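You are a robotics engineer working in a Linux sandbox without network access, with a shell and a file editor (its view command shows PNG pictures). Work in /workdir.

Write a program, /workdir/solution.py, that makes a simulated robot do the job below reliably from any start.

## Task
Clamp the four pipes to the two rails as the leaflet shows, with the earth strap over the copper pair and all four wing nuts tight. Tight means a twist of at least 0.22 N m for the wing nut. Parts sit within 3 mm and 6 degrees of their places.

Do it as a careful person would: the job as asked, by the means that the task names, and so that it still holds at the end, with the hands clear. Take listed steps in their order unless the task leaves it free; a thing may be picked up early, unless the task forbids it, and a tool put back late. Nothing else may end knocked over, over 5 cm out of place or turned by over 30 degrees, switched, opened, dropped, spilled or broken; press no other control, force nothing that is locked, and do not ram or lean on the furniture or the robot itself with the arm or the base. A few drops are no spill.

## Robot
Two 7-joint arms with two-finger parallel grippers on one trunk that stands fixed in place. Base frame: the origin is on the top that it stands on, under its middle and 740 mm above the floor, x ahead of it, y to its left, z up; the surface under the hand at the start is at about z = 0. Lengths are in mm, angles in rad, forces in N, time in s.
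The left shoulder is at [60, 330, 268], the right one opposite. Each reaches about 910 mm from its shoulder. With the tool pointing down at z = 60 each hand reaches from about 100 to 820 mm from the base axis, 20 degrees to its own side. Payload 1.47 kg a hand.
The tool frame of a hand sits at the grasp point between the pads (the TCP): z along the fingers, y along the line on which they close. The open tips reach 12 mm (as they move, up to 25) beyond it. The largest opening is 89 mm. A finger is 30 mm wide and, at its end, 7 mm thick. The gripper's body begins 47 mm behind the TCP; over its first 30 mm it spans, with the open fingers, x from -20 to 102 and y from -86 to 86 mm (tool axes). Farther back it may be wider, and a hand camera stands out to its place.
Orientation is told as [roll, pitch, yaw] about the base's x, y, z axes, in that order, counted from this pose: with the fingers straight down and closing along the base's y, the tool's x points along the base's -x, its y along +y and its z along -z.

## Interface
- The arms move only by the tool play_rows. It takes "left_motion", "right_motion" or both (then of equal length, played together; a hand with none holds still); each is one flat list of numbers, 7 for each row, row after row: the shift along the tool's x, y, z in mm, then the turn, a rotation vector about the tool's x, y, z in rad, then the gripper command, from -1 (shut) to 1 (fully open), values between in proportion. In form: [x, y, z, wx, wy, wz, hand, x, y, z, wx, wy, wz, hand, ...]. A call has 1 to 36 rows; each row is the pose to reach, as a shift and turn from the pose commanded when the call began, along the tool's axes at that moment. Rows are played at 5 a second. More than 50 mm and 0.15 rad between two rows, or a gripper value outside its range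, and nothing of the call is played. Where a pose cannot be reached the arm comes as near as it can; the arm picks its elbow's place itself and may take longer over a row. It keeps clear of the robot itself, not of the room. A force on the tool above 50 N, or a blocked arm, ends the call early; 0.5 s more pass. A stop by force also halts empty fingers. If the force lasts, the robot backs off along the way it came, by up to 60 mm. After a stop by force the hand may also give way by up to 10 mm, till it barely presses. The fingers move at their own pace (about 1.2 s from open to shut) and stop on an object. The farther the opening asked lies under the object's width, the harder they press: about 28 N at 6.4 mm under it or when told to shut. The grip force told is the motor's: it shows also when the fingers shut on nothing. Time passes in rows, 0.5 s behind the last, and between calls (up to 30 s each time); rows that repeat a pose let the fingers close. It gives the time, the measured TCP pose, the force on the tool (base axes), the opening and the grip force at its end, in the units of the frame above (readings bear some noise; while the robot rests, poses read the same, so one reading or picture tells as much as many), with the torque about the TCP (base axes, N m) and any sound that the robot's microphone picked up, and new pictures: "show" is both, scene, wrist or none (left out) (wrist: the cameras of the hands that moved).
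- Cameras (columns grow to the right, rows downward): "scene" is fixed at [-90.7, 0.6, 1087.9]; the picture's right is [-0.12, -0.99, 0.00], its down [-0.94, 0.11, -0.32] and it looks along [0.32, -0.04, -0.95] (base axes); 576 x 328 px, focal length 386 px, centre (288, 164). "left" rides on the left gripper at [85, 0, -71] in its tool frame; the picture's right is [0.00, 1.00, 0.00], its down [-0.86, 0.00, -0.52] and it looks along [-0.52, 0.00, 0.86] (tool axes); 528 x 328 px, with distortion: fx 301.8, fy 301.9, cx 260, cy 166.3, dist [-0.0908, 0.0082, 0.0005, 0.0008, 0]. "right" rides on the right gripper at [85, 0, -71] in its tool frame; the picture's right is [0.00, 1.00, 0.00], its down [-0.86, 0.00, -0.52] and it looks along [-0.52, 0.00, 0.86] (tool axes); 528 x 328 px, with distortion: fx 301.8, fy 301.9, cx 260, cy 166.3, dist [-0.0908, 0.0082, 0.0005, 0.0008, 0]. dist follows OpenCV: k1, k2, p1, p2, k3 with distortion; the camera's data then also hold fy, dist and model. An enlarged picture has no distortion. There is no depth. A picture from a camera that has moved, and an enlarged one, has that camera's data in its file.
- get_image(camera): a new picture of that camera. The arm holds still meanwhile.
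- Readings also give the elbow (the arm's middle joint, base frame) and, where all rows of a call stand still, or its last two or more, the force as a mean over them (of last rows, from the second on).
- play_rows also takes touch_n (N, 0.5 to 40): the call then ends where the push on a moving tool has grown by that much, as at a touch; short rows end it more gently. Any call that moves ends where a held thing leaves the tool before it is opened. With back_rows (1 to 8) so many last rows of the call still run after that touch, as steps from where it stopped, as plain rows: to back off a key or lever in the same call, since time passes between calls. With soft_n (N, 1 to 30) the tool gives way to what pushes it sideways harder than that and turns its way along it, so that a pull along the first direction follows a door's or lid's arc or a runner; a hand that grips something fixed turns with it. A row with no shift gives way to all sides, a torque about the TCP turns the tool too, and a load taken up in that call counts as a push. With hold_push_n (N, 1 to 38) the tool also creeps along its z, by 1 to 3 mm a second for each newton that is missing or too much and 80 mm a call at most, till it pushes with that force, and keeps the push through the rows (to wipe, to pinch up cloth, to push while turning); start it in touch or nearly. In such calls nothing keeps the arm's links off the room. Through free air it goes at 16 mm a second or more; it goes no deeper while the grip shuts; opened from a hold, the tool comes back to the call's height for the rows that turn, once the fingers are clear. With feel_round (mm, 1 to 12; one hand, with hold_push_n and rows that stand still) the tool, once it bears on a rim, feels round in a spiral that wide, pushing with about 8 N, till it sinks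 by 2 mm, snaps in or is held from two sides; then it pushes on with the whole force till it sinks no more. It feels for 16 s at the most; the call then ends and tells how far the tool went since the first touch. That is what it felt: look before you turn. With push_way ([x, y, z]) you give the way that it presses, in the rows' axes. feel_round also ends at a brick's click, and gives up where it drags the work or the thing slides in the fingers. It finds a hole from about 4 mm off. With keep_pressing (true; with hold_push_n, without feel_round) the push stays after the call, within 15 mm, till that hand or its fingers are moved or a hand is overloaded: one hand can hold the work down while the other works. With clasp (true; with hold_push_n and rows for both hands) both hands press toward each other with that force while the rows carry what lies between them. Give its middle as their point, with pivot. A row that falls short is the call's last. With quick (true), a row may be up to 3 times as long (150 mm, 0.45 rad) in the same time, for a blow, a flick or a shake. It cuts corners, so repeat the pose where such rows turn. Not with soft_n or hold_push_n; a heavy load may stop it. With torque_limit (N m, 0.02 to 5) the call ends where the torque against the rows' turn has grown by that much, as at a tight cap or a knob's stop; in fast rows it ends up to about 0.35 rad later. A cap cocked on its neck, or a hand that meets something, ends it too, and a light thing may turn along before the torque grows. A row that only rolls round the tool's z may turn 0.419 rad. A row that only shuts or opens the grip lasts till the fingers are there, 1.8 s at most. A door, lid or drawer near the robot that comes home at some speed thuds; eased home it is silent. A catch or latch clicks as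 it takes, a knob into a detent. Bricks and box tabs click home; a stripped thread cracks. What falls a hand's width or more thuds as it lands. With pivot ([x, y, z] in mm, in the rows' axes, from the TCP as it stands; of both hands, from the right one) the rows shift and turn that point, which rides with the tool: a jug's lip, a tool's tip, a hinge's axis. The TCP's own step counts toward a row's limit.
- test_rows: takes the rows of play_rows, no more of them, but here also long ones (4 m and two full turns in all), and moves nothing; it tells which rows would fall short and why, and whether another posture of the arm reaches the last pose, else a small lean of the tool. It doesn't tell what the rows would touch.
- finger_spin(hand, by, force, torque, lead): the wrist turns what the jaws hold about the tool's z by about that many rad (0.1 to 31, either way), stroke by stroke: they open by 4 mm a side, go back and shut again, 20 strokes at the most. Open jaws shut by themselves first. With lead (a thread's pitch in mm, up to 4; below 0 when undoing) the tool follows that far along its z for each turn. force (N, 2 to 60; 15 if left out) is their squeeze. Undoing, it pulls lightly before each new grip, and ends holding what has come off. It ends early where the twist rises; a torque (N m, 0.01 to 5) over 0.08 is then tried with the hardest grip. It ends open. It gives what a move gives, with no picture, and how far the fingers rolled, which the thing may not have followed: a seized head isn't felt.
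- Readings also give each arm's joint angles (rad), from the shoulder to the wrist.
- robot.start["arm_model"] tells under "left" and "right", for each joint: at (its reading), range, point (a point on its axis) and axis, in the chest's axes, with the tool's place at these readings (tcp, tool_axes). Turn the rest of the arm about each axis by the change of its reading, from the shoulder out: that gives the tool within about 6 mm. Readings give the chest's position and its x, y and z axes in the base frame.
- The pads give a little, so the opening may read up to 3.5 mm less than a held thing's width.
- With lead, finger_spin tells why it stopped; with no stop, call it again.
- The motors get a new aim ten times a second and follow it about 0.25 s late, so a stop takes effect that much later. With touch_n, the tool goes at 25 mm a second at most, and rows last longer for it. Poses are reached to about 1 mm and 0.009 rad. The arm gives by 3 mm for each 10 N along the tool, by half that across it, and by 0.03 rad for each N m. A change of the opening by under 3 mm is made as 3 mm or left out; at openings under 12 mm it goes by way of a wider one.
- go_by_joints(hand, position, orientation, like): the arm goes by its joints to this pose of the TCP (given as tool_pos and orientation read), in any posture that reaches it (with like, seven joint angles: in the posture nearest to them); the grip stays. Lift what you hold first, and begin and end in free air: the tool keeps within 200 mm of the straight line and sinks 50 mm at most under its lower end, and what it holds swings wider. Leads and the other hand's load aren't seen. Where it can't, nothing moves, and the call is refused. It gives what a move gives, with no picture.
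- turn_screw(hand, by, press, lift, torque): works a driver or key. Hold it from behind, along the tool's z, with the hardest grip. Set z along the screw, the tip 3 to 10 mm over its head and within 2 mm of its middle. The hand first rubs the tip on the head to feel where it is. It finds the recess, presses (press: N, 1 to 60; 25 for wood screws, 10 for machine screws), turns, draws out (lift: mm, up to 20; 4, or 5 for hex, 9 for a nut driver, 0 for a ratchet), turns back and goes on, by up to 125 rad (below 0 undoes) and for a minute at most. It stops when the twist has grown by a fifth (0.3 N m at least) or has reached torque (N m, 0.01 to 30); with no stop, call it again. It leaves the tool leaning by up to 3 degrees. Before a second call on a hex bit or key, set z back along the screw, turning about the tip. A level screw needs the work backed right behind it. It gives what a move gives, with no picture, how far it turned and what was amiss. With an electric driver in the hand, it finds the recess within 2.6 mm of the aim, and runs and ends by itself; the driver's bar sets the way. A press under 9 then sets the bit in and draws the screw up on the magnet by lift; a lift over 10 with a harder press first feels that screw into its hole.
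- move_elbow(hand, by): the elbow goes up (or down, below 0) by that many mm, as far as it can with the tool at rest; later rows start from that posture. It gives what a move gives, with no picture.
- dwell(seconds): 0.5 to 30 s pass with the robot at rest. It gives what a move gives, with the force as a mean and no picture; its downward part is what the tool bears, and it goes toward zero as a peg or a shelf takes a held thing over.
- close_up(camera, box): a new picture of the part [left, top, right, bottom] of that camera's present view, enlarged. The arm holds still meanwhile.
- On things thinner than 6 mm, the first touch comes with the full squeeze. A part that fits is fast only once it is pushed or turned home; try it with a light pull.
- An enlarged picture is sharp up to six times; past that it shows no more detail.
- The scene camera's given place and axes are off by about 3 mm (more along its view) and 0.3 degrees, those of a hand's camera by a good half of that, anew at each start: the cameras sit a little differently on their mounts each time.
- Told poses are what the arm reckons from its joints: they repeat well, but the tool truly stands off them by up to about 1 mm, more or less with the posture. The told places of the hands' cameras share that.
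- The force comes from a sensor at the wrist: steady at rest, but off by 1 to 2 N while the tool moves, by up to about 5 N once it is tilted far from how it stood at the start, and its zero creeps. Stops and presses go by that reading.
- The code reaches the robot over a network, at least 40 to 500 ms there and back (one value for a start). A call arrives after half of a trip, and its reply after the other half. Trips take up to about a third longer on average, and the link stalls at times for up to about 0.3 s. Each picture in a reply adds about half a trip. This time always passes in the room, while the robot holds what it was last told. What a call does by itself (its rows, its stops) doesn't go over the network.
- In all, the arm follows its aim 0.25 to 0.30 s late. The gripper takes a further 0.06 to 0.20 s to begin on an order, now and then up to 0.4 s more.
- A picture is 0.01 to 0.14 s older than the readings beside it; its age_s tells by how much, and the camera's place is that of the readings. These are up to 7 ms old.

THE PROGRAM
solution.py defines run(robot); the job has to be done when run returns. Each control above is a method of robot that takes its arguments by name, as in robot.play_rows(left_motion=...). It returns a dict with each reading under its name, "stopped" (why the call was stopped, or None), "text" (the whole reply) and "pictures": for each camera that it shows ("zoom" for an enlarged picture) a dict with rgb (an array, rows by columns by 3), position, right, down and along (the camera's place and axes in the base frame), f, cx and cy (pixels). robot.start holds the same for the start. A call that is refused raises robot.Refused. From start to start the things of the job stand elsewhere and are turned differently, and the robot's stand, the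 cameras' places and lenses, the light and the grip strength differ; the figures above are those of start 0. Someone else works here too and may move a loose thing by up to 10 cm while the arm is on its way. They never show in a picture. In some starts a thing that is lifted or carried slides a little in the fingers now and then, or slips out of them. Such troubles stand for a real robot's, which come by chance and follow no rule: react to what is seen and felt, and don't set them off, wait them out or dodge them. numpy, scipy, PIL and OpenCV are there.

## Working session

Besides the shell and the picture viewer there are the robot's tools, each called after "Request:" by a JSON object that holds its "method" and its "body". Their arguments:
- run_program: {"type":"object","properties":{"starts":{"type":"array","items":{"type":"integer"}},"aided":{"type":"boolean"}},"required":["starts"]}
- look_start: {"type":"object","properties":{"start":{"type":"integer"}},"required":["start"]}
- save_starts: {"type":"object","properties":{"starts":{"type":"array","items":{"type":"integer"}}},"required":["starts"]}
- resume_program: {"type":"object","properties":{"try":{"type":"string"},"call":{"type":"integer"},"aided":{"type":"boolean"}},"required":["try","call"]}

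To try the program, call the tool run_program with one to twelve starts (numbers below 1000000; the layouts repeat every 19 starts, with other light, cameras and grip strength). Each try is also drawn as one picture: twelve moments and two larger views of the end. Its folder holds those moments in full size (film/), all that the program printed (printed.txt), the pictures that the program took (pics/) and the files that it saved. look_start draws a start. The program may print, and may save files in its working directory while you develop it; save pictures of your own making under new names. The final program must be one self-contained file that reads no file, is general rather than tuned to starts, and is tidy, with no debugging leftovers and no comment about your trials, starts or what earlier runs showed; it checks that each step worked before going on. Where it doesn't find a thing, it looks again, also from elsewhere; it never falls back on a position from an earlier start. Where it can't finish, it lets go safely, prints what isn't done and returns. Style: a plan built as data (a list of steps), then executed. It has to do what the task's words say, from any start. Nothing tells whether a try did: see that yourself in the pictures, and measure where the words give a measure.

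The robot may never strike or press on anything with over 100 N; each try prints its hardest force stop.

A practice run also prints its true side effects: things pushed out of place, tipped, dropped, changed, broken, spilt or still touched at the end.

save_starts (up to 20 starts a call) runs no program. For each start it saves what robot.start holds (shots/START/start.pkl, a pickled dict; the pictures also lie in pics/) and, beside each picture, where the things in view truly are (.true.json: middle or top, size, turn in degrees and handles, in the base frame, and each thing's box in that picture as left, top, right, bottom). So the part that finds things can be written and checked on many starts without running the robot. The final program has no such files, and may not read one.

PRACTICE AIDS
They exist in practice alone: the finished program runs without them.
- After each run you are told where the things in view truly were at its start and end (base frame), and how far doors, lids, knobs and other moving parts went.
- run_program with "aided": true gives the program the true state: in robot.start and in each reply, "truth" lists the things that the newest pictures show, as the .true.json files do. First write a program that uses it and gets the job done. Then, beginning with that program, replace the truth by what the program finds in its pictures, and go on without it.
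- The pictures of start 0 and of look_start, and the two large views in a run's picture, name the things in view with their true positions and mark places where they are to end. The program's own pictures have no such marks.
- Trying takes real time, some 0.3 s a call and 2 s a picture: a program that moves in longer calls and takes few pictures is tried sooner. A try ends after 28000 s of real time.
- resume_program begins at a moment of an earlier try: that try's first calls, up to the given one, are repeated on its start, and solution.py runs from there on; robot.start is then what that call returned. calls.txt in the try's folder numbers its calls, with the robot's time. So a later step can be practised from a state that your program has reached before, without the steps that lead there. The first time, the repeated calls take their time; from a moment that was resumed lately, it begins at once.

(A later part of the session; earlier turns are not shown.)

```bash
cd /workdir && cat src/e_vision.py src/f_find.py
```

```text
# ---------------------------------------------------------------------------------------------
# Fitting shapes to the edges in pictures
# ---------------------------------------------------------------------------------------------


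def sample(image, pixels):
    flat = pixels.reshape(-1, pixels.shape[-2], 2).astype(np.float32)
    values = cv2.remap(image, flat, None, cv2.INTER_LINEAR, borderMode=cv2.BORDER_CONSTANT)
    return values.reshape(pixels.shape[:-1] + image.shape[2:])


def edge_tensor(picture):
    """Products of the slopes across and down, summed over brightness and two colour differences."""
    if not hasattr(picture, 'tensor'):
        red, green, blue = np.moveaxis(np.sqrt(picture.rgb.astype(np.float32) + 8) * 20, 2, 0)
        layers = np.dstack([cv2.GaussianBlur((red + green + blue) / 3, (0, 0), 0.8),
                            cv2.GaussianBlur(np.dstack([1.6 * (red - green), 1.2 * (blue - green)]), (0, 0), 1.2)])
        across, down = (cv2.Scharr(layers, cv2.CV_32F, *order) / 32 for order in ((1, 0), (0, 1)))
        picture.tensor = np.dstack([(across ** 2).sum(2), (across * down).sum(2), (down ** 2).sum(2)])
        picture.grain = max(0.6, float(np.sqrt(np.quantile(picture.tensor[..., 0] + picture.tensor[..., 2], 0.3))))
    return picture.tensor


def edge_strength(tensor, normals):
    """The slope along the normals, less what speaks for an edge that runs another way."""
    x, y = normals[..., 0], normals[..., 1]
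    along = tensor[..., 0] * x * x + 2 * tensor[..., 1] * x * y + tensor[..., 2] * y * y
    return np.sqrt(np.maximum(along, 0)) - 0.7 * np.sqrt(np.maximum(tensor[..., 0] + tensor[..., 2] - along, 0))


def image_normals(picture, points, tangents):
    along = unit(picture.pixels(points + 0.2 * tangents) - picture.pixels(points))
    return np.stack([-along[..., 1], along[..., 0]], -1)


def fingers(picture):
    return fingers_shape(round(picture.opening, 1)), picture.tool


@lru_cache(8)
def fingers_shape(opening):
    tip = tip_length(opening)
    return Shape([loft([rectangle(span(16), (side * (opening / 2 - 0.3), side * (opening / 2 + thick)), z)
                        for thick, z in ((8, tip + 0.7), (16, tip - 45), (45, tip - 46), (45, -60))], DARK)
                  for side in (1, -1)], 100)


def outline(picture, shape, place, others=()):
    """The shape's edge points that show in the picture: places, tangents and weights."""
    keep = shape.facing(moved(inverse(place), picture.eye))
    points, tangents = moved(place, shape.points[keep]), shape.tangents[keep] @ place[:3, :3].T
    pixels = np.clip(np.round(picture.pixels(points)), 0, picture.size - 1).astype(int)
    shown = picture.contains(pixels, 3) & ~shape.hides(shape.draw(picture, place), place, points, pixels)
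    for blocker, where in (fingers(picture), *others):
        shown &= ~blocker.hides(picture.cover(blocker, where), where, points, pixels)
    seen_length = np.linalg.norm(np.cross(tangents, unit(points - picture.eye)), axis=1)
    return points[shown], tangents[shown], (shape.weights[keep] * seen_length)[shown]


@dataclass
class Matches:
    """For each outline point: the gap (mm) to the best edge near it, that gap's direction, and its weight."""
    points: np.ndarray
    gaps: np.ndarray
    ways: np.ndarray
    votes: np.ndarray
    borne: float
    length: float

    def slopes(self, frame):
        """How the gaps close as the points shift along and turn about the frame's axes."""
        return np.c_[self.ways @ frame[:3, :3], np.cross(self.points - frame[:3, 3], self.ways) @ frame[:3, :3]]


def match_edges(picture, shape, place, reach, others=()):
    points, tangents, weights = outline(picture, shape, place, others)
    if len(points) < 6:
        return Matches(np.zeros((0, 3)), np.zeros(0), np.zeros((0, 3)), np.zeros(0), 0.0, 0.0)
    normals, pixels, local = image_normals(picture, points, tangents), picture.pixels(points), picture.local(points)
    scale = picture.focal / local[:, 2]
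    radius = max(2.0, reach * float(np.median(scale)))
    steps = np.arange(-np.ceil(radius) - 1, np.ceil(radius) + 2)
    tensor = sample(edge_tensor(picture), pixels[:, None] + steps[:, None] * normals[:, None])
    strength = edge_strength(tensor, normals[:, None])
    before, at, after = strength[:, :-2], strength[:, 1:-1], strength[:, 2:]
    trust = np.where((at >= before) & (at > after), np.maximum(at - picture.grain, 0), 0)
    trust = trust / (trust + 2.5 * picture.grain)
    best = np.arange(len(points)), np.argmax(trust * np.exp(-0.7 * (steps[1:-1] / radius) ** 2), 1)
    bend = 2 * at[best] - before[best] - after[best] + 1e-6
    gaps = steps[1:-1][best[1]] + np.clip(0.5 * (after[best] - before[best]) / bend, -0.5, 0.5)
    ways = np.c_[normals, -(normals * local[:, :2]).sum(1) / local[:, 2]] @ picture.camera[:3, :3].T
    votes = weights * trust[best] / (1 + (2.5 * gaps / radius) ** 2) * (scale / radius) ** 2
    borne = weights * np.minimum(1, 2 * trust[best]) * (np.abs(gaps) < 0.75 * radius)
    return Matches(points, gaps / scale, ways, votes, borne.sum(), weights.sum())


def stiffness(slack):
    return 1 / np.r_[slack[:3], np.radians(slack[3:])] ** 2


def improve(state, springs, slopes, matches):
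    """One least-squares step for a state that springs pull toward zero."""
    slopes = np.concatenate(slopes)
    gaps, votes = np.concatenate([m.gaps for m in matches]), np.concatenate([m.votes for m in matches])
    return state + np.linalg.solve(slopes.T @ (slopes * votes[:, None]) + np.diag(springs),
                                   slopes.T @ (gaps * votes) - springs * state)


def support(matches):
    return sum(m.borne for m in matches) / (sum(m.length for m in matches) + 1e-9)


def fit(pictures, shape, place, slack, reach=4.0, axes=np.eye(3), others=()):
    """Move the shape onto the pictures' edges; slack tells how far it may shift and turn in these axes.

    Gives the pose and the share of its outline that edges bear out.
    """
    frame, state, start = pose(moved(place, shape.middle), axes), np.zeros(6), place
    for window in np.geomspace(reach, 0.4, 7):
        matches = [match_edges(picture, shape, place, window, others) for picture in pictures]
        here = pose(moved(place, shape.middle), axes)
        state = improve(state, stiffness(slack), [m.slopes(here) for m in matches], matches)
        place = frame @ nudge(state) @ inverse(frame) @ start
    return place, support(matches)


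def calibrate(pictures, shape, place):
    """How a camera sits on its mount, and the shape's pose, from pictures taken from several sides."""
    state, start = np.zeros(12), place
    springs = np.r_[stiffness((20, 20, 0.1, 0.02, 0.02, 5)), stiffness((0.3, 0.3, 0.3, 0.04, 0.04, 0.04))]
    for window in np.geomspace(4, 0.5, 10):
        for picture in pictures:
            picture.camera = picture.told @ nudge(state[6:])
        matches = [match_edges(picture, shape, place, window) for picture in pictures]
        slopes = [np.c_[m.slopes(place), -m.slopes(picture.camera)] for m, picture in zip(matches, pictures)]
        state = improve(state, springs, slopes, matches)
        place = start @ nudge(state[:6])
    return nudge(state[6:]), place, support(matches)


def find_stud_end(picture, tip):
    """The middle of the flat end of a stud near this point, and the share of its rim that shows."""
    offsets = np.array([(x, y, 0) for x, y in product(np.arange(-3.5, 3.51, 0.125), repeat=2)])
    tensor, trusts = edge_tensor(picture), []
    for radius, z in ((3.15, 0), (4, -0.9)):
        rim = circle(radius, 0, 0, z)
        normals = image_normals(picture, tip + rim, np.cross(rim, (0, 0, 1)) / radius)
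        strength = edge_strength(sample(tensor, picture.pixels(tip + offsets[:, None] + rim)), normals).clip(0)
        trusts.append((strength / (strength + 4 * picture.grain)).mean(1))
    best = np.argmax(trusts[0] + 0.4 * trusts[1])
    return tip + offsets[best], trusts[0][best]
# ---------------------------------------------------------------------------------------------
# Finding things
# ---------------------------------------------------------------------------------------------


def colours(picture):
    """The paint that each pixel shows, and its brightness beside that of the mat around it."""
    if not hasattr(picture, 'paints'):
        red, green, blue = np.moveaxis(np.log(cv2.GaussianBlur(picture.rgb.astype(np.float32), (0, 0), 1) + 6), 2, 0)
        warm, cool = red - green, blue - green
        likely = (0.6 * warm + 0.4 * cool < -0.085) & (np.abs(warm + 0.22) < 0.15) & (np.abs(cool + 0.08) < 0.13)
        if likely.mean() > 0.05:
            warm, cool = warm - np.median(warm[likely]) - 0.21, cool - np.median(cool[likely]) - 0.08
        near = cv2.GaussianBlur(cv2.resize(np.dstack([green * likely, likely]).astype(np.float32), None,
                                           fx=0.125, fy=0.125, interpolation=cv2.INTER_AREA), (0, 0), 4)
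        overall = np.median(green[likely] if likely.any() else green)
        picture.brightness = green - cv2.resize((near[..., 0] + 0.01 * overall) / (near[..., 1] + 0.01), picture.size)
        needed = np.interp(picture.brightness, (-0.45, -0.2, 0.2, 0.4, 0.6), (0.1, 0.075, 0.075, 0.11, 0.2))
        picture.paints = np.select(
            [(cool > 0.22) & (warm < -0.08), (warm > 0.65) & (cool > -0.24), (cool < -0.6) & (warm < 0.15),
             (warm > 0.08) & (cool < -0.2), -0.6 * warm - 0.4 * cool > needed, picture.brightness < -0.15],
            [BLUE, RED, YELLOW, COPPER, MAT, DARK], METAL).astype(np.uint8)
    return picture.paints


def grown(mask, pixels):
    size = 2 * int(round(abs(pixels))) + 1
    change = cv2.dilate if pixels > 0 else cv2.erode
    return change(mask.astype(np.uint8), cv2.getStructuringElement(cv2.MORPH_ELLIPSE, (size, size))) > 0


def edge_distances(picture):
    """For eight directions, the distance from each pixel to the nearest edge that faces that way."""
    if not hasattr(picture, 'distances'):
        xx, xy, yy = np.moveaxis(edge_tensor(picture), 2, 0)
        angle, size = 0.5 * np.arctan2(2 * xy, xx - yy), np.minimum(np.sqrt(xx + yy) / picture.grain, 300) * 100
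        edges = cv2.Canny((size * np.cos(angle)).astype(np.int16), (size * np.sin(angle)).astype(np.int16),
                          250, 450, L2gradient=True) > 0
        picture.distances = np.array([
            cv2.distanceTransform((~(edges & (np.abs(np.sin(angle - i * np.pi / 8)) < 0.36))).astype(np.uint8),
                                  cv2.DIST_L2, 3) for i in range(8)])
    return picture.distances


def search(picture, shape, places, radius, count=2):
    """Slide the poses over the table by up to radius; the few that lie best on the picture's edges."""
    places, maps = np.array(places), edge_distances(picture)
    shown = shape.facing(moved(np.linalg.inv(places), picture.eye[None])[:, 0]) * shape.weights
    total = np.cumsum(shown, 1)
    picks = np.array([np.searchsorted(row, (np.arange(70) + 0.5) / 70 * row[-1]) for row in total])
    points = moved(places, shape.points[picks])
    normals = image_normals(picture, points, shape.tangents[picks] @ places[:, :3, :3].transpose(0, 2, 1))
    sectors = np.round(np.arctan2(normals[..., 1], normals[..., 0]) * 8 / np.pi).astype(int) % 8
    middles = moved(places, shape.middle[None])[:, 0]
    scale = picture.focal / picture.local(middles)[:, 2].mean()
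    step = max(1.0, shape.radius / 30, 1 / scale)
    offsets = np.array([(x, y, 0) for x, y in product(np.arange(-radius, radius + 0.01, step), repeat=2)])
    slides = picture.pixels(middles[:, None] + offsets) - picture.pixels(middles)[:, None]
    pixels = np.clip(picture.pixels(points)[:, None] + slides[:, :, None] + 0.5, 0, picture.size - 1).astype(np.int32)
    scores = np.maximum(0, 1 - maps[sectors[:, None], pixels[..., 1], pixels[..., 0]] / (2.2 * step * scale)).mean(2)
    best = []
    for _ in range(count):
        i, j = np.unravel_index(scores.argmax(), scores.shape)
        best.append(shift(*offsets[j]) @ places[i])
        scores[np.einsum('nij,ij->n', places[:, :3, :3], places[i, :3, :3]) > 2.9] = -1
    return best


def likeness(picture, shape, place, others=()):
    """How well the colours inside and around the shape's outline agree with it, from 0 to 1."""
    paints, faces = colours(picture), shape.draw(picture, place)
    scale = picture.focal / picture.local(moved(place, shape.middle))[2]
    known = np.zeros(faces.shape, bool)
    for other in (fingers(picture), *others):
        known |= picture.cover(*other) >= 0
    inside = grown(faces >= 0, -max(1, 0.7 * scale)) & (picture.cover(*fingers(picture)) < 0)
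    around = grown(faces >= 0, 2 + 4 * scale) & ~grown(faces >= 0, 2 + scale) & ~known
    if not inside.any():
        return 0.0
    credit = np.eye(8)
    credit[METAL, [DARK, MAT]], credit[DARK, [METAL, MAT]], credit[BLUE, DARK] = (0.5, 0.3), (0.4, 0.3), 0.3
    credit[OTHER, [DARK, METAL]], credit[YELLOW, MAT] = 1, 1
    normals, ray = shape.normals @ place[:3, :3].T, unit(moved(place, shape.middle) - picture.eye)
    mirrors_mat = (shape.paints == METAL) & (ray[2] - 2 * (normals @ ray) * normals[:, 2] < -0.1)
    credits = np.where(mirrors_mat[:, None], np.maximum(credit[METAL], 0.9 * np.isin(range(8), (MAT, DARK))),
                       credit[shape.paints])
    spill = np.isin(paints[around], shape.paints).sum() / (around.sum() + 20)
    framed = picture.contains(picture.pixels(moved(place, shape.points)), 2).mean()
    return float(credits[faces[inside], paints[inside]].mean() * (1 - spill) * framed)


SURE, DOUBTFUL = 0.55, 0.3


@dataclass(eq=False)
class Sighting:
    kind: Kind
    place: np.ndarray
    quality: float

    @property
    def middle(self):
        return moved(self.place, self.kind.shape.middle)


def sight(picture, kind, spot, radius, rests, others=()):
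    """The best match of a kind whose anchor lies near the spot, which is a point on the ground."""
    anchor = kind.shape.middle if kind.anchor is None else kind.anchor
    found = []
    for index in rests:
        rest = kind.resting(index)
        rest = shift(*-moved(rest, anchor)[:2]) @ rest
        yaws = np.arange(0, 360, np.clip(200 / kind.shape.radius, 2, 8))
        if kind.anchor is None and abs(rest[2, 2]) > 0.99:
            yaws = yaws[yaws < 180]
        for start in search(picture, kind.shape, [shift(*spot) @ turn('z', yaw) @ rest for yaw in yaws], radius):
            place, borne = fit([picture], kind.shape, start, (5, 5, 0.3, 0.3, 0.3, 5), 2.0, others=others)
            found.append(Sighting(kind, place, borne * likeness(picture, kind.shape, place, others)))
    return max(found, key=lambda sighting: sighting.quality)


def patches(picture, paint, others):
    """Pixel and area (mm2) of each patch of that paint which lies free and isn't one of the other things."""
    paints = colours(picture)
    known, mask = np.zeros(paints.shape, bool), paints == paint
    for shape, place in others:
        covered = picture.cover(shape, place) >= 0
        known |= covered
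        if paint in shape.paints or (paint in (DARK, METAL) and shape is not RACK):
            mask &= ~grown(covered, 1)
    mask = grown(grown(mask, -1), 1)
    count, labels, boxes, middles = cv2.connectedComponentsWithStats(mask.astype(np.uint8))
    for i in range(1, count):
        ray = picture.rays(middles[i])
        if ray[2] > -0.3 or boxes[i, 4] < 12:
            continue
        size = (12 - picture.eye[2]) / ray[2] / picture.focal
        around = grown(labels == i, 12 / size) & ~grown(labels == i, 4 / size)
        if ((paints == MAT) | known)[around].mean() > 0.3:
            yield middles[i], boxes[i, 4] * size ** 2 / -ray[2]


class TopView:
    """What the pictures show of the table, as seen from straight above."""
    CELL, CORNER, CELLS = 4, np.array([-120, -1100]), (225, 550)

    def __init__(self, pictures, known=()):
        self.shares, self.brightness = np.zeros((*self.CELLS, 8), np.float32), np.zeros(self.CELLS, np.float32)
        self.bare = np.zeros(self.CELLS, bool)
        for picture in pictures:
            self.add(picture, known)

    def add(self, picture, known):
        rows, columns = np.indices(self.CELLS)
        points = np.dstack([rows * self.CELL + self.CORNER[0], columns * self.CELL + self.CORNER[1], 0 * rows])
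        pixels = np.round(picture.pixels(points)).astype(int)
        seen = picture.contains(pixels) & (picture.local(points)[..., 2] > 0)
        u, v = pixels[seen].T
        weight = unit(picture.eye - points[seen])[:, 2] ** 12
        self.shares[rows[seen], columns[seen], colours(picture)[v, u]] += weight
        self.brightness[seen] += weight * picture.brightness[v, u]
        covered = sum((picture.cover(*thing) >= 0 for thing in picture.shown(known)), colours(picture) == MAT)
        self.bare[seen] |= covered[v, u]

    def clutter(self, tallest):
        """Heights to reckon with where the mat didn't show: the wider a patch, the taller the thing may be."""
        strange = grown(grown(grown((self.shares.sum(2) > 0) & ~self.bare, -1), 4), -3)
        strange[:(130 - self.CORNER[0]) // self.CELL] = False
        depth = cv2.distanceTransform(strange.astype(np.uint8), cv2.DIST_L2, 3) * self.CELL
        return np.minimum(tallest, 20 + 3 * depth) * strange

    def match(self, pattern, yaws):
        """The pose at which a pattern scores most; its entries are (layer, xs, ys, weight) of rectangles."""
        total = self.shares.sum(2) + 1e-6
        layers = {'mat': self.bare, 'wood': self.shares[..., COPPER] / total, 'bright': self.brightness / total,
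                  'grey': (self.shares[..., DARK] + self.shares[..., METAL]) / total}
        best = -np.inf, None
        for yaw in yaws:
            kernels = {name: np.zeros((121, 121), np.float32) for name, *_ in pattern}
            for name, xs, ys, weight in pattern:
                corners = moved(turn('z', yaw), rectangle(xs, ys, 0))[:, 1::-1] / self.CELL + 60
                patch = cv2.fillPoly(np.zeros((121, 121), np.float32), [np.round(corners).astype(np.int32)], 1)
                kernels[name] += patch * weight / patch.sum()
            score = sum(cv2.filter2D(layers[name].astype(np.float32), -1, kernel, borderType=cv2.BORDER_CONSTANT)
                        for name, kernel in kernels.items())
            cell = np.array(np.unravel_index(score.argmax(), score.shape))
            if score.max() > best[0]:
                best = score.max(), shift(*(cell * self.CELL + self.CORNER)) @ turn('z', yaw)
        return best[1]


def surround(half_x, half_y, weight):
    return [('mat', xs, ys, weight / 4) for xs, ys in (
        ((half_x + 4, half_x + 20), span(half_y)), ((-half_x - 20, -half_x - 4), span(half_y)),
        (span(half_x), (half_y + 4, half_y + 20)), (span(half_x), (-half_y - 20, -half_y - 4)))]


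PLATE_PATTERN = [('grey', span(92), span(146), 1), ('mat', span(92), span(146), -1), *surround(95, 150, 1),
                 ('bright', span(35), span(130), -1), *(('bright', span(16, x), span(125), 0.5) for x in RAILS)]
RACK_PATTERN = [('wood', span(73), span(116), 1.5), ('mat', span(73), span(116), -2), *surround(75, 118, 3)]
LEAFLET_PATTERN = [('mat', (4, 50), span(205), -1), ('bright', (4, 50), span(205), 1), ('grey', (4, 50), span(205), 0.5),
                   ('mat', (-25, -4), span(205), 1), ('mat', (0, 30), (216, 236), 0.4), ('mat', (0, 30), (-236, -216), 0.4)]


def find_fixture(pictures, shape, guess):
    """Refine the rough pose of a big thing that stands on the table."""
    pictures = sorted(pictures, key=lambda picture: -outline(picture, shape, guess)[2].sum())[:4]
    starts = search(pictures[0], shape, [guess @ turn('z', yaw) for yaw in np.arange(-6, 6.1, 1.5)], 20, 1)
    return max((fit(pictures, shape, start, (20, 20, 0.1, 0.01, 0.01, 10), 8) for start in (guess, *starts)),
               key=lambda result: result[1])


def spot_parts(picture, kinds, others, every_rest=False):
    """Sightings of these kinds, at most one for each patch of colour."""
    found = []
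    for paint in (YELLOW, RED, METAL, BLUE, DARK, COPPER):
        tried = [kind for kind in kinds if paint == kind.patch[0] or (every_rest and paint in kind.shape.paints)]
        for pixel, area in patches(picture, paint, others) if tried else ():
            if any(picture.cover(s.kind.shape, s.place)[int(pixel[1]), int(pixel[0])] >= 0
                   for s in found if s.quality > SURE):
                continue
            options = []
            for kind in tried:
                usual = paint == kind.patch[0] and kind.patch[1] < area < kind.patch[2]
                if usual or (every_rest and kind.patch[1] / 3 < area < kind.patch[2] * 1.5):
                    spot = picture.at_height(pixel, 0.7 * kind.shape.high[2] + 4 * (kind is WASTE_PIPE))
                    rests = range(len(kind.rests)) if every_rest else (0,)
                    options.append(sight(picture, kind, (*spot[:2], kind.ground), 14, rests, others))
            found += sorted(options, key=lambda sighting: -sighting.quality)[:1]
    return found


def vanished(picture, part):
    """Whether the picture shows the bare mat where the part was."""
    if not picture.contains(picture.pixels(part.middle), 10):
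        return False
    drawn = part.kind.shape.draw(picture, part.place) >= 0
    return drawn.any() and (colours(picture)[drawn] == MAT).mean() > 0.75


def settled(kind, place):
    """The pose in which a part comes to rest on the table when it is let go in this one."""
    rest = max(map(kind.resting, range(len(kind.rests))), key=lambda rest: rest[2, :3] @ place[2, :3])
    if rest[2, :3] @ place[2, :3] < 0.8:
        return place
    spin = place[:3, :3] @ rest[:3, :3].T
    yaw = np.degrees(np.arctan2(spin[1, 0] - spin[0, 1], spin[0, 0] + spin[1, 1]))
    return shift(*moved(place, kind.shape.middle)[:2]) @ turn('z', yaw) @ rest
```

```bash
cd /workdir && cat src/g_room.py src/h_grasp.py
```

```text
# ---------------------------------------------------------------------------------------------
# The room, and the ways of an arm through it
# ---------------------------------------------------------------------------------------------

TALLEST, TABLE_DEPTH, LINK_RADIUS = 280, 735, 52


def lattice(xs, ys, zs, step):
    """Points that fill a box."""
    lines = [np.linspace(low, high, int(np.ceil(abs(high - low) / step)) + 1) for low, high in (xs, ys, zs)]
    return np.stack(np.meshgrid(*lines), -1).reshape(-1, 3)


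@lru_cache(32)
def finger_points(opening, shut):
    """Points of the space that the fingers sweep as they shut from one opening to another."""
    tip, face = max(tip_length(opening), tip_length(shut)), opening / 2
    points = np.r_[lattice(span(15.5), (shut / 2, face + 7), (tip, tip), 3.5),
                   lattice(span(15.5), (face, face + 7), (tip - 30, tip - 10), 10),
                   lattice(span(8), (face + 10.5, face + 14), (tip - 10, tip - 10), 4),
                   lattice(span(14), (face + 8, face + 17), (tip - 42, tip - 42), 5)]
    return np.r_[points, points * (1, -1, 1)]


@lru_cache(32)
def body_points(opening):
    """Points on the gripper's links, its body and its camera."""
    return np.r_[lattice(span(6), span(53 + 0.36 * opening), (-47, -47), 7),
                 lattice((-20, 26), span(52), (-47, -47), 12), lattice(span(36), span(52), (-150, -100), 25),
                 lattice((69, 102), span(15), (-98, -67), 16), lattice((-55, -32), span(25), (-118, -82), 25)]


class Room:
    """What stands on the table: fixtures, loose parts, mounted parts, and clutter of unknown kind."""
    CELL, CORNER, CELLS = TopView.CELL / 2, TopView.CORNER, tuple(2 * n for n in TopView.CELLS)

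    def __init__(self, shoulders):
        self.fixtures = [(MAST, shift()), *((COLUMN, shift(x, y)) for x, y, _ in shoulders)]
        self.loose, self.mounted = [], []
        self.clutter = np.full(TopView.CELLS, TALLEST)
        self.key = self.last_space = None

    def things(self, without=None):
        return self.fixtures + [(p.kind.shape, p.place) for p in self.loose + self.mounted if p is not without]

    def space(self, without=None):
        key = [(shape, place.tobytes()) for shape, place in self.things(without)], self.clutter.sum()
        if key != self.key:
            self.key, self.last_space = key, Space(self.heights(without))
        return self.last_space

    def heights(self, without):
        faces, canvas = [], np.zeros(self.CELLS, np.float32)
        for shape, place in self.things(without):
            corners = moved(place, shape.corners)
            cells = np.round((corners[:, :2] - self.CORNER)[:, ::-1] / self.CELL * 8).astype(np.int32)
            tops = np.maximum.reduceat(corners[:, 2], shape.cuts[:-1])
            faces += [(float(tops[i]), cells[shape.cuts[i]:shape.cuts[i + 1]])
                      for i in np.flatnonzero(shape.normals @ place[2, :3] > 0.01)]
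        for top, cells in sorted(faces, key=lambda face: face[0]):
            cv2.fillPoly(canvas, [cells], top, shift=3)
        canvas[int((TABLE_DEPTH - self.CORNER[0]) / self.CELL):] = 1000
        return np.maximum(canvas, np.kron(self.clutter, np.ones((2, 2))).astype(np.float32))


class Space:
    """Tells how far points and arms stay above the things in the room."""

    def __init__(self, heights):
        self.layers = {0: heights}

    def ground(self, points, margin=0):
        """The greatest height within the margin around each point."""
        cells = int(round(margin / Room.CELL))
        if cells not in self.layers:
            disc = cv2.getStructuringElement(cv2.MORPH_ELLIPSE, (2 * cells + 1,) * 2)
            self.layers[cells] = cv2.dilate(self.layers[0], disc)
        index = np.clip(np.round((points[..., :2] - Room.CORNER) / Room.CELL).astype(int), 0, np.array(Room.CELLS) - 1)
        return self.layers[cells][index[..., 0], index[..., 1]]

    def headroom(self, tools, points, margin):
        points = moved(np.asarray(tools), points)
        return (points[..., 2] - self.ground(points, margin)).min(-1)

    def fits_hand(self, tools, opening, margin, headroom, load=None):
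        fits = self.headroom(tools, finger_points(opening, opening), margin) > headroom
        if load is not None:
            fits &= self.headroom(tools, moved(load.place, load.kind.shape.points[::3]), margin) > headroom
        return fits & (self.headroom(tools, body_points(opening), max(margin, 6)) > max(headroom, 3))

    def fits_links(self, chain, joints):
        """Whether the flange, the two ends of the wrist and the forearm stay clear."""
        tools, points, axes = chain.forward(joints)
        elbow, wrist, across = points[:, 3:4], points[:, 5:6], 20 * axes[:, 5:6]
        centres = np.concatenate([moved(tools, [(0, 0, -190), (0, 0, -WRIST_LENGTH)]), wrist - across, wrist + across,
                                  (elbow + 2 * wrist) / 3], 1)
        return (centres[..., 2] - self.ground(centres, LINK_RADIUS) > (45, 60, 100, 100, 70)).all(1)

    def reach(self, arm, tools, opening, margin, headroom, load=None):
        """Postures for these tool poses, and which of them the arm can take without touching anything."""
        tools = np.asarray(tools).reshape(-1, 4, 4)
        joints, able = np.zeros((len(tools), 7)), self.fits_hand(tools, opening, margin, headroom, load)
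        if able.any():
            joints[able], reached = arm.chain.postures(tools[able])
            able[able] = reached & self.fits_links(arm.chain, joints[able])
        return joints, able

    def in_sight(self, eyes, target):
        rays = np.asarray(eyes) - target
        points = target + unit(rays)[:, None] * np.linspace(40, np.linalg.norm(rays, axis=1), 40).T[..., None]
        return (points[..., 2] > self.ground(points, 8)).all(1)


def routes(arm, goal, posture):
    """Lists of postures that lead to the goal: ever higher ones, at last by way of the arm's home circle."""
    chain = arm.chain
    for level in (0, 80, 120, 170, 230, 300, 360):
        ends = [raised(tool, max(0, level - tool[2, 3])) for tool in (arm.aim, goal)]
        (rise, fall), reached = chain.solve(ends, [arm.joints, posture])
        rises = [rise] * int(reached[0] and ends[0][2, 3] > arm.aim[2, 3] + 15)
        falls = [fall] * int(reached[1] and ends[1][2, 3] > goal[2, 3] + 15)
        yield [*rises, *falls, posture]
        if level > 150:
            turns = np.clip([arm.joints[0], posture[0]], -2, 2)
            homes = [np.array([a, 0.05, 0, 1.7, 0, 1.39, q[6]]) for a, q in zip(turns, (arm.joints, posture))]
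            yield [*rises, *homes, *falls, posture]


def legs(chain, start, end):
    """The move split until each leg keeps near to its straight line, and postures all along it."""
    between_ends = np.linspace(start, end, int(np.abs(end - start).max() / 0.03) + 3)
    points = chain.forward(between_ends)[0][:, :3, 3]
    sink = min(points[0, 2], points[-1, 2]) - points[:, 2].min()
    if sink > 35 or np.linalg.norm(points - np.linspace(points[0], points[-1], len(points)), axis=1).max() > 160:
        middle = (start + end) / 2
        return legs(chain, start, middle)[0] + legs(chain, middle, end)[0], between_ends
    return [end], between_ends


def travel(arm, space, goal, posture):
    """Take the arm through free air to the goal, by a roomy way if there is one; tells whether it got there."""
    def clearance(joints):
        tools, opening = arm.chain.forward(joints)[0], round(arm.opening)
        from_ends = np.minimum(*(np.linalg.norm(tools[:, :3, 3] - end[:3, 3], axis=1) for end in (arm.aim, goal)))
        grades = sum(space.fits_hand(tools, opening, *room, arm.load).astype(int) for room in ((4, 5), (8, 12), (16, 28)))
        grades = np.where((from_ends < 50) & (grades > 0), 3, grades) * space.fits_links(arm.chain, joints)
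        return np.where(from_ends < 12, 3, grades).min()

    def ways():
        narrow = []
        for route in routes(arm, goal, posture):
            pieces = [legs(arm.chain, a, b) for a, b in zip([arm.joints, *route], route)]
            grade = clearance(np.concatenate([piece[1] for piece in pieces]))
            stops = np.array([stop for piece in pieces for stop in piece[0]])
            if grade == 3:
                yield stops
            elif grade:
                narrow.append((grade, stops))
        yield from (stops for _, stops in sorted(narrow, key=lambda way: -way[0]))

    for _ in range(4):
        origin = arm.aim
        for stops in ways():
            if all(arm.jump(*leg) for leg in zip([*arm.chain.forward(stops)[0][:-1], goal], stops)):
                return True
            if arm.aim is not origin:
                break
        if arm.aim is origin and not slip_out(arm, space):
            break
    return False


def slip_out(arm, space):
    """Feel the way up and outward from a cramped pose; tells whether the hand moved."""
    opening, origin = round(arm.opening), arm.aim
    if space.fits_hand(origin, opening, 16, 28, arm.load) and space.fits_links(arm.chain, arm.joints[None])[0]:
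        return False
    offsets = [(x, y, z) for x, y, z in product((0, 60, -60), (0, 60, -60), (40, 80))]
    paths = np.array([[shift(*np.multiply(offset, i / 8)) @ origin for i in range(1, 9)] for offset in offsets])
    rooms = sum(space.fits_hand(paths, opening, *room, arm.load).sum(1) for room in ((0, 0), (4, 5), (16, 28)))
    for path in paths[np.argsort(-rooms, kind='stable')[:5]]:
        if arm.can(list(path)):
            arm.play(list(path), touch_n=4)
            break
    return distance(arm.aim, origin) > 10
# ---------------------------------------------------------------------------------------------
# Choosing grasps and places to put things down
# ---------------------------------------------------------------------------------------------


@dataclass(eq=False)
class Grip:
    """A way to pinch a part, in the part's axes.

    The finger tips go as far as bite below its top; at least overlap of the pads must bear on it.
    A touchy grip suffers more when the hand leans.
    """
    across: tuple
    width: float
    bite: float
    overlap: float
    spare: float = 16
    slides: tuple = (0,)
    centre: tuple = None
    cost: float = 0.0
    touchy: float = 1.0

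    @property
    def opening(self):
        return min(FULL_OPENING, self.width + self.spare)


def block_grips(kind, bite):
    length, width, height = kind.shape.high - kind.shape.low
    grips = [Grip((0, 1, 0), width, bite, 7, slides=(0, 16, -16)), Grip((0, 0, 1), height, 14, 7)]
    return grips + [Grip((1, 0, 0), length, bite, 7, cost=2.5)] * int(length < 80)


def pipe_grips(radius):
    return [Grip((0, 1, 0), 2 * radius, radius + 6, 5, spare=9, slides=(0, 20, -20))]


WING_FLATS = Grip((0, 1, 0), 4, 9.5, 7, spare=20)
WING_TIPS = Grip((1, 0, 0), 39, 17, 2.5, spare=9, slides=(0, 7, -7), centre=(0, 0, 19.5), touchy=2.7)
FINGER_BACK, FINGER_EDGES = (Grip((0, 1, 0), width, 17, 0, spare=0) for width in (0, 15))
GRIPS = {
    SMALL_SADDLE: block_grips(SMALL_SADDLE, 14), LARGE_SADDLE: block_grips(LARGE_SADDLE, 16),
    SMALL_TOP: block_grips(SMALL_TOP, 9.5), LARGE_TOP: block_grips(LARGE_TOP, 10),
    HOT_PIPE: pipe_grips(11), COLD_PIPE: pipe_grips(11), WASTE_PIPE: pipe_grips(16),
    STRAP: [Grip((0, 1, 0), 22, 13, 7, slides=(0, 10, -10)), Grip((0, 0, 1), 10, 13, 7, centre=(0, 0, 15))],
    NUT: [WING_FLATS, WING_TIPS, Grip((0, 0, 1), 21, 17, 2, spare=10, slides=(0, 5, -5), cost=12),
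          *(Grip((side * 0.66, 0, -0.75), 31.7, 17, 2, 9, (0, 7, -7), (-side * 3.3, 0, 11.2), 12) for side in (1, -1))]}
PITCHES, ROLLS = (0, 10, -10, 20, -20, 30, -30, 45, -45), (0, 10, -10, 20, -20)
PUSHERS = [*product([FINGER_BACK], (90, -90), (0, -15)), *product([FINGER_EDGES], (0, 180), (0, 15, 30))]
PUSH_GAP, PUSH_COST = 5, 12
LOOK_RAY = np.array([-np.sin(np.radians(25)), 0, np.cos(np.radians(25))])


@dataclass(eq=False)
class Grasp:
    """The tool's pose at a part, and either the part's pose in the shut fingers or the way it is pushed."""
    grip: Grip
    tool: np.ndarray
    held: np.ndarray
    cost: float
    push: tuple = (0, 0, 0)
    arm: Arm = None
    direct: bool = False

    @property
    def before(self):
        return self.tool @ shift(z=-self.grip.bite - 18)

    @property
    def path(self):
        poses = self.arm.aim, self.before, self.tool, shift(*self.push) @ self.tool
        return [step for start, goal in zip(poses, poses[1:]) for step in self.arm.line(goal, start=start)]


@dataclass(eq=False)
class Load:
    """What a hand holds, with its pose in the tool."""
    kind: Kind
    place: np.ndarray
    grip: Grip


def look_pose(tool, shape, place):
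    """A tool pose, turned like the given one, from which the camera has the whole part in view."""
    seen = CAMERA[:3, 3] + max(190, 2.7 * shape.radius) * LOOK_RAY
    return pose(moved(place, shape.middle) - tool[:3, :3] @ seen, tool[:3, :3])


def overlaps(tools, part, grip):
    """How far the pads reach over the part, on the side where it is least."""
    points = part.kind.shape.points
    centre = part.kind.shape.middle if grip.centre is None else grip.centre
    depths = []
    for side in (1, -1):
        touched = points[side * (points - centre) @ grip.across > grip.width / 2 - 1.2]
        local = moved(np.linalg.inv(tools) @ part.place, touched)
        depths.append(np.where(np.abs(local[..., 0]) < 14.5, tip_length(grip.width) - local[..., 2], -9).max(1))
    return np.minimum(*depths)


def grasps(space, part):
    """The grasps at which the hand has room, whichever arm takes them."""
    top, found = moved(part.place, part.kind.shape.corners)[:, 2].max(), []
    for grip in GRIPS[part.kind]:
        across = part.place[:3, :3] @ grip.across
        if abs(across[2]) > 0.45:
            continue
        x, y, _ = moved(part.place, part.kind.shape.middle if grip.centre is None else grip.centre)
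        pivot = shift(x, y, top - grip.bite / 2) @ turn('z', np.degrees(np.arctan2(across[1], across[0])) + 90)
        choices = list(product((0, 180), grip.slides, PITCHES, ROLLS))
        deep = shift(z=grip.bite / 2 - tip_length(grip.width))
        square, tools = (np.array([
            pivot @ turn('z', flip) @ shift(slide) @ turn('x', roll * leaning) @ downward((0, 0, 0), 0, pitch) @ deep
            for flip, slide, pitch, roll in choices]) for leaning in (0, 1))
        costs = grip.cost + np.abs(choices) @ (0, 1 / 14, grip.touchy / 12, grip.touchy / 2.5)
        best = np.full(len(choices), np.inf)
        lifts = np.zeros(len(choices))
        for margin, tightness in ((4, 0), (2, 1), (0, 7)):
            lift = np.maximum(0, 0.8 - space.headroom(tools, finger_points(grip.opening, grip.width), margin))
            lifted = np.array([raised(tool, height) for tool, height in zip(tools, lift)])
            overlap = overlaps(lifted, part, grip)
            cost = np.where(overlap >= grip.overlap, costs + tightness + 3 * grip.overlap / overlap.clip(1), np.inf)
            lifts, best = np.where(cost < best, lift, lifts), np.minimum(cost, best)
        found += [Grasp(grip, raised(tools[i], lifts[i]), inverse(raised(square[i], lifts[i])) @ part.place, best[i])
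                  for i in np.flatnonzero(np.isfinite(best))]
    return found


def awkwardness(space, arms, outlines):
    """A cost for how hard a part is to take from each of these places, given as the corners of the part."""
    middles = outlines.mean(1)
    cramped = sum(cost * (space.ground(outlines, margin).max(1) > height)
                  for margin, height, cost in ((8, 0, 3), (18, 0, 3), (30, 20, 2), (60, 40, 2)))
    radii = np.array([[arm.radius(middle) for middle in middles] for arm in arms])
    return (cramped + np.interp(radii, (100, 190, 260, 560, 700), (10, 3, 0, 0, 6)).min(0)
            + np.interp(middles[:, 0], (0, 120), (8, 0)))


def pushes(space, arms, part):
    """Strokes of the fingers that slide a part along the table to where it is easier to take."""
    corners = moved(part.place, part.kind.shape.points[::2])
    bottom, top = corners[:, 2].min(), corners[:, 2].max()
    lengths, found = np.arange(0, 171, 10), []
    for bearing in heading(part.place) + np.arange(0, 360, 15):
        frame = shift(*part.middle[:2]) @ turn('z', bearing)
        slides = lengths[:, None] * frame[:3, 0]
        sunk = (space.ground(corners + slides[:, None]) > corners[:, 2] + 1).mean(1)
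        free = np.cumprod(sunk < sunk[0] + 0.02) > 0
        costs = PUSH_COST + awkwardness(space, arms, corners + slides[:, None]) + lengths / 150
        costs = np.where(lengths < 40, np.inf, costs)[free]
        rear = moved(inverse(frame), corners)[:, 0].min()
        for (grip, flip, ahead), aside in product(PUSHERS, range(-45, 46, 15)) if free.sum() > 4 else ():
            axes, tips = turn('y', ahead) @ turn('x', aside) @ downward((0, 0, 0), flip), finger_points(*[grip.width] * 2)
            x, y, z = moved(axes, tips).T
            front, side = x[z < z.min() + top - bottom + 3].max(), y[z < z.min() + 7].mean()
            tool = frame @ shift(rear - PUSH_GAP - front, -side, bottom + 1.5 - z.min()) @ axes
            path = np.array([shift(*slide) @ tool for slide in slides[free]])
            lifts = np.maximum.accumulate(np.maximum(0, 1.5 - space.headroom(path, tips, 2)))
            able = (lifts < 0.3 * (top - bottom)) & (space.headroom(path, body_points(grip.width), 6) > 3)
            totals = np.where(np.cumprod(able), costs + lifts / 2 + (ahead / 17) ** 2 + abs(aside) / 10, np.inf)
            i = totals.argmin()
            if np.isfinite(totals[i]):
                found.append(Grasp(grip, raised(tool, lifts[i]), None, totals[i], slides[i] + PUSH_GAP * frame[:3, 0]))
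    return found


def strain(arm, joints):
    """A cost for postures that are far folded or stretched, near the end of the wrist's roll, or near a shoulder."""
    wrists, cameras = np.moveaxis(moved(arm.chain.forward(joints)[0], [(0, 0, -WRIST_LENGTH), (102, 0, -85)]), 1, 0)
    radii = np.linalg.norm(wrists[:, :2] - arm.chain.shoulder[:2], axis=1)
    gaps = np.hypot(cameras[:, 0] - arm.chain.shoulder[0], np.abs(cameras[:, 1]) - abs(arm.chain.shoulder[1]))
    return (np.interp(radii, (120, 190, 260, 560, 700), (6, 1.5, 0, 0, 2)) + np.interp(gaps, (110, 190), (3, 0))
            + np.interp(abs(joints[:, 6]), (1.6, 3), (0, 1)))


def within_reach(arm, space, part, options):
    """Those of the grasps that this arm can look at and come to, with the arm's strain in their cost."""
    kept = []
    for grip in {option.grip for option in options}:
        some = [option for option in options if option.grip is grip]
        tools = np.array([option.tool for option in some])
        looks = np.array([look_pose(tool, part.kind.shape, part.place) for tool in tools])
        joints, able = space.reach(arm, tools, grip.opening, 0, 0.5)
        for back in (12, 30, 55):
            able &= space.fits_hand(tools @ shift(z=-back), grip.opening, 0, 0.5)
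        able[able] = space.reach(arm, looks[able], grip.opening, 6, 8)[1]
        if some[0].held is None:
            ends = np.array([shift(*option.push) @ option.tool for option in some])
            able[able] = space.reach(arm, ends[able], grip.opening, 0, 0.5)[1]
        costs = strain(arm, joints)
        kept += [replace(some[i], arm=arm, cost=some[i].cost + costs[i]) for i in np.flatnonzero(able)]
    return kept


def righting(kind, place):
    """Turns in which a part may be put down, each with a cost for how far from upright that leaves it.

    A nut may be let go tipped: it falls onto its base by itself.
    """
    as_it_is = pose(axes=place[:3, :3])
    if kind is NUT:
        return [*((turn('x', side * tip), max(0, tip - 30) / 5) for tip in (0, 24, 28, 32, 36, 40) for side in (1, -1)),
                (as_it_is, 8)]
    on_end = [(turn('y', side * 90), 8) for side in (1, -1) if abs(place[2, 0]) < 0.7 and kind.rests is BLOCK_RESTS]
    return [(np.eye(4), 0), *on_end, (as_it_is, 16)]


def set_down_pose(load, rest):
    """The tool's pose when the load touches z = 0 in this turn, with its middle over the origin."""
    place = rest @ shift(*-load.kind.shape.middle)
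    return raised(place, -moved(place, load.kind.shape.corners)[:, 2].min()) @ inverse(load.place)


def fits_on_table(tool, grip):
    return (lean(tool) < 73 and moved(tool, body_points(grip.opening))[:, 2].min() > 3
            and moved(tool, finger_points(grip.opening, grip.width))[:, 2].min() > -0.5)


def ways_down(load, place):
    """Tool poses that put a load, which was taken in this pose, on the table at the origin; with their costs."""
    ways = [(cost, set_down_pose(load, rest)) for rest, cost in righting(load.kind, place)]
    return [(cost + max(0, lean(tool) - 45) / 30, tool) for cost, tool in ways if fits_on_table(tool, load.grip)]


def set_down_poses(arm, space, tool, user):
    """That tool pose at free spots which the user arm reaches well, the best first."""
    load = arm.load
    spots = lattice((160, 560), span(720, arm.chain.shoulder[1]), (0, 0), 40)
    spots = spots[(space.ground(spots, load.kind.shape.radius + 36) == 0) & (np.abs(spots[:, 1]) < 1000)]
    costs = np.array([np.interp(user.radius(spot), (150, 300, 520, 700), (9, 0, 0, 4))
                      + np.interp(arm.radius(spot), (150, 300, 520, 700), (5, 0, 0, 2))
                      + np.interp(spot[0], (160, 320), (3, 0))
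                      + np.linalg.norm(spot - arm.aim[:3, 3]) / 400 for spot in spots])
    best = np.argsort(costs)[:30]
    tools = np.array([shift(*spots[i]) @ turn('z', yaw) @ tool for i in best for yaw in range(0, 360, 30)])
    joints, able = space.reach(arm, [raised(tool, 6) for tool in tools], load.grip.opening, 12, 3)
    costs = np.repeat(costs[best], 12) + strain(arm, joints) + 0.15 * np.abs(joints - arm.joints).sum(1)
    return [tools[i] for i in np.argsort(costs) if able[i]]
```

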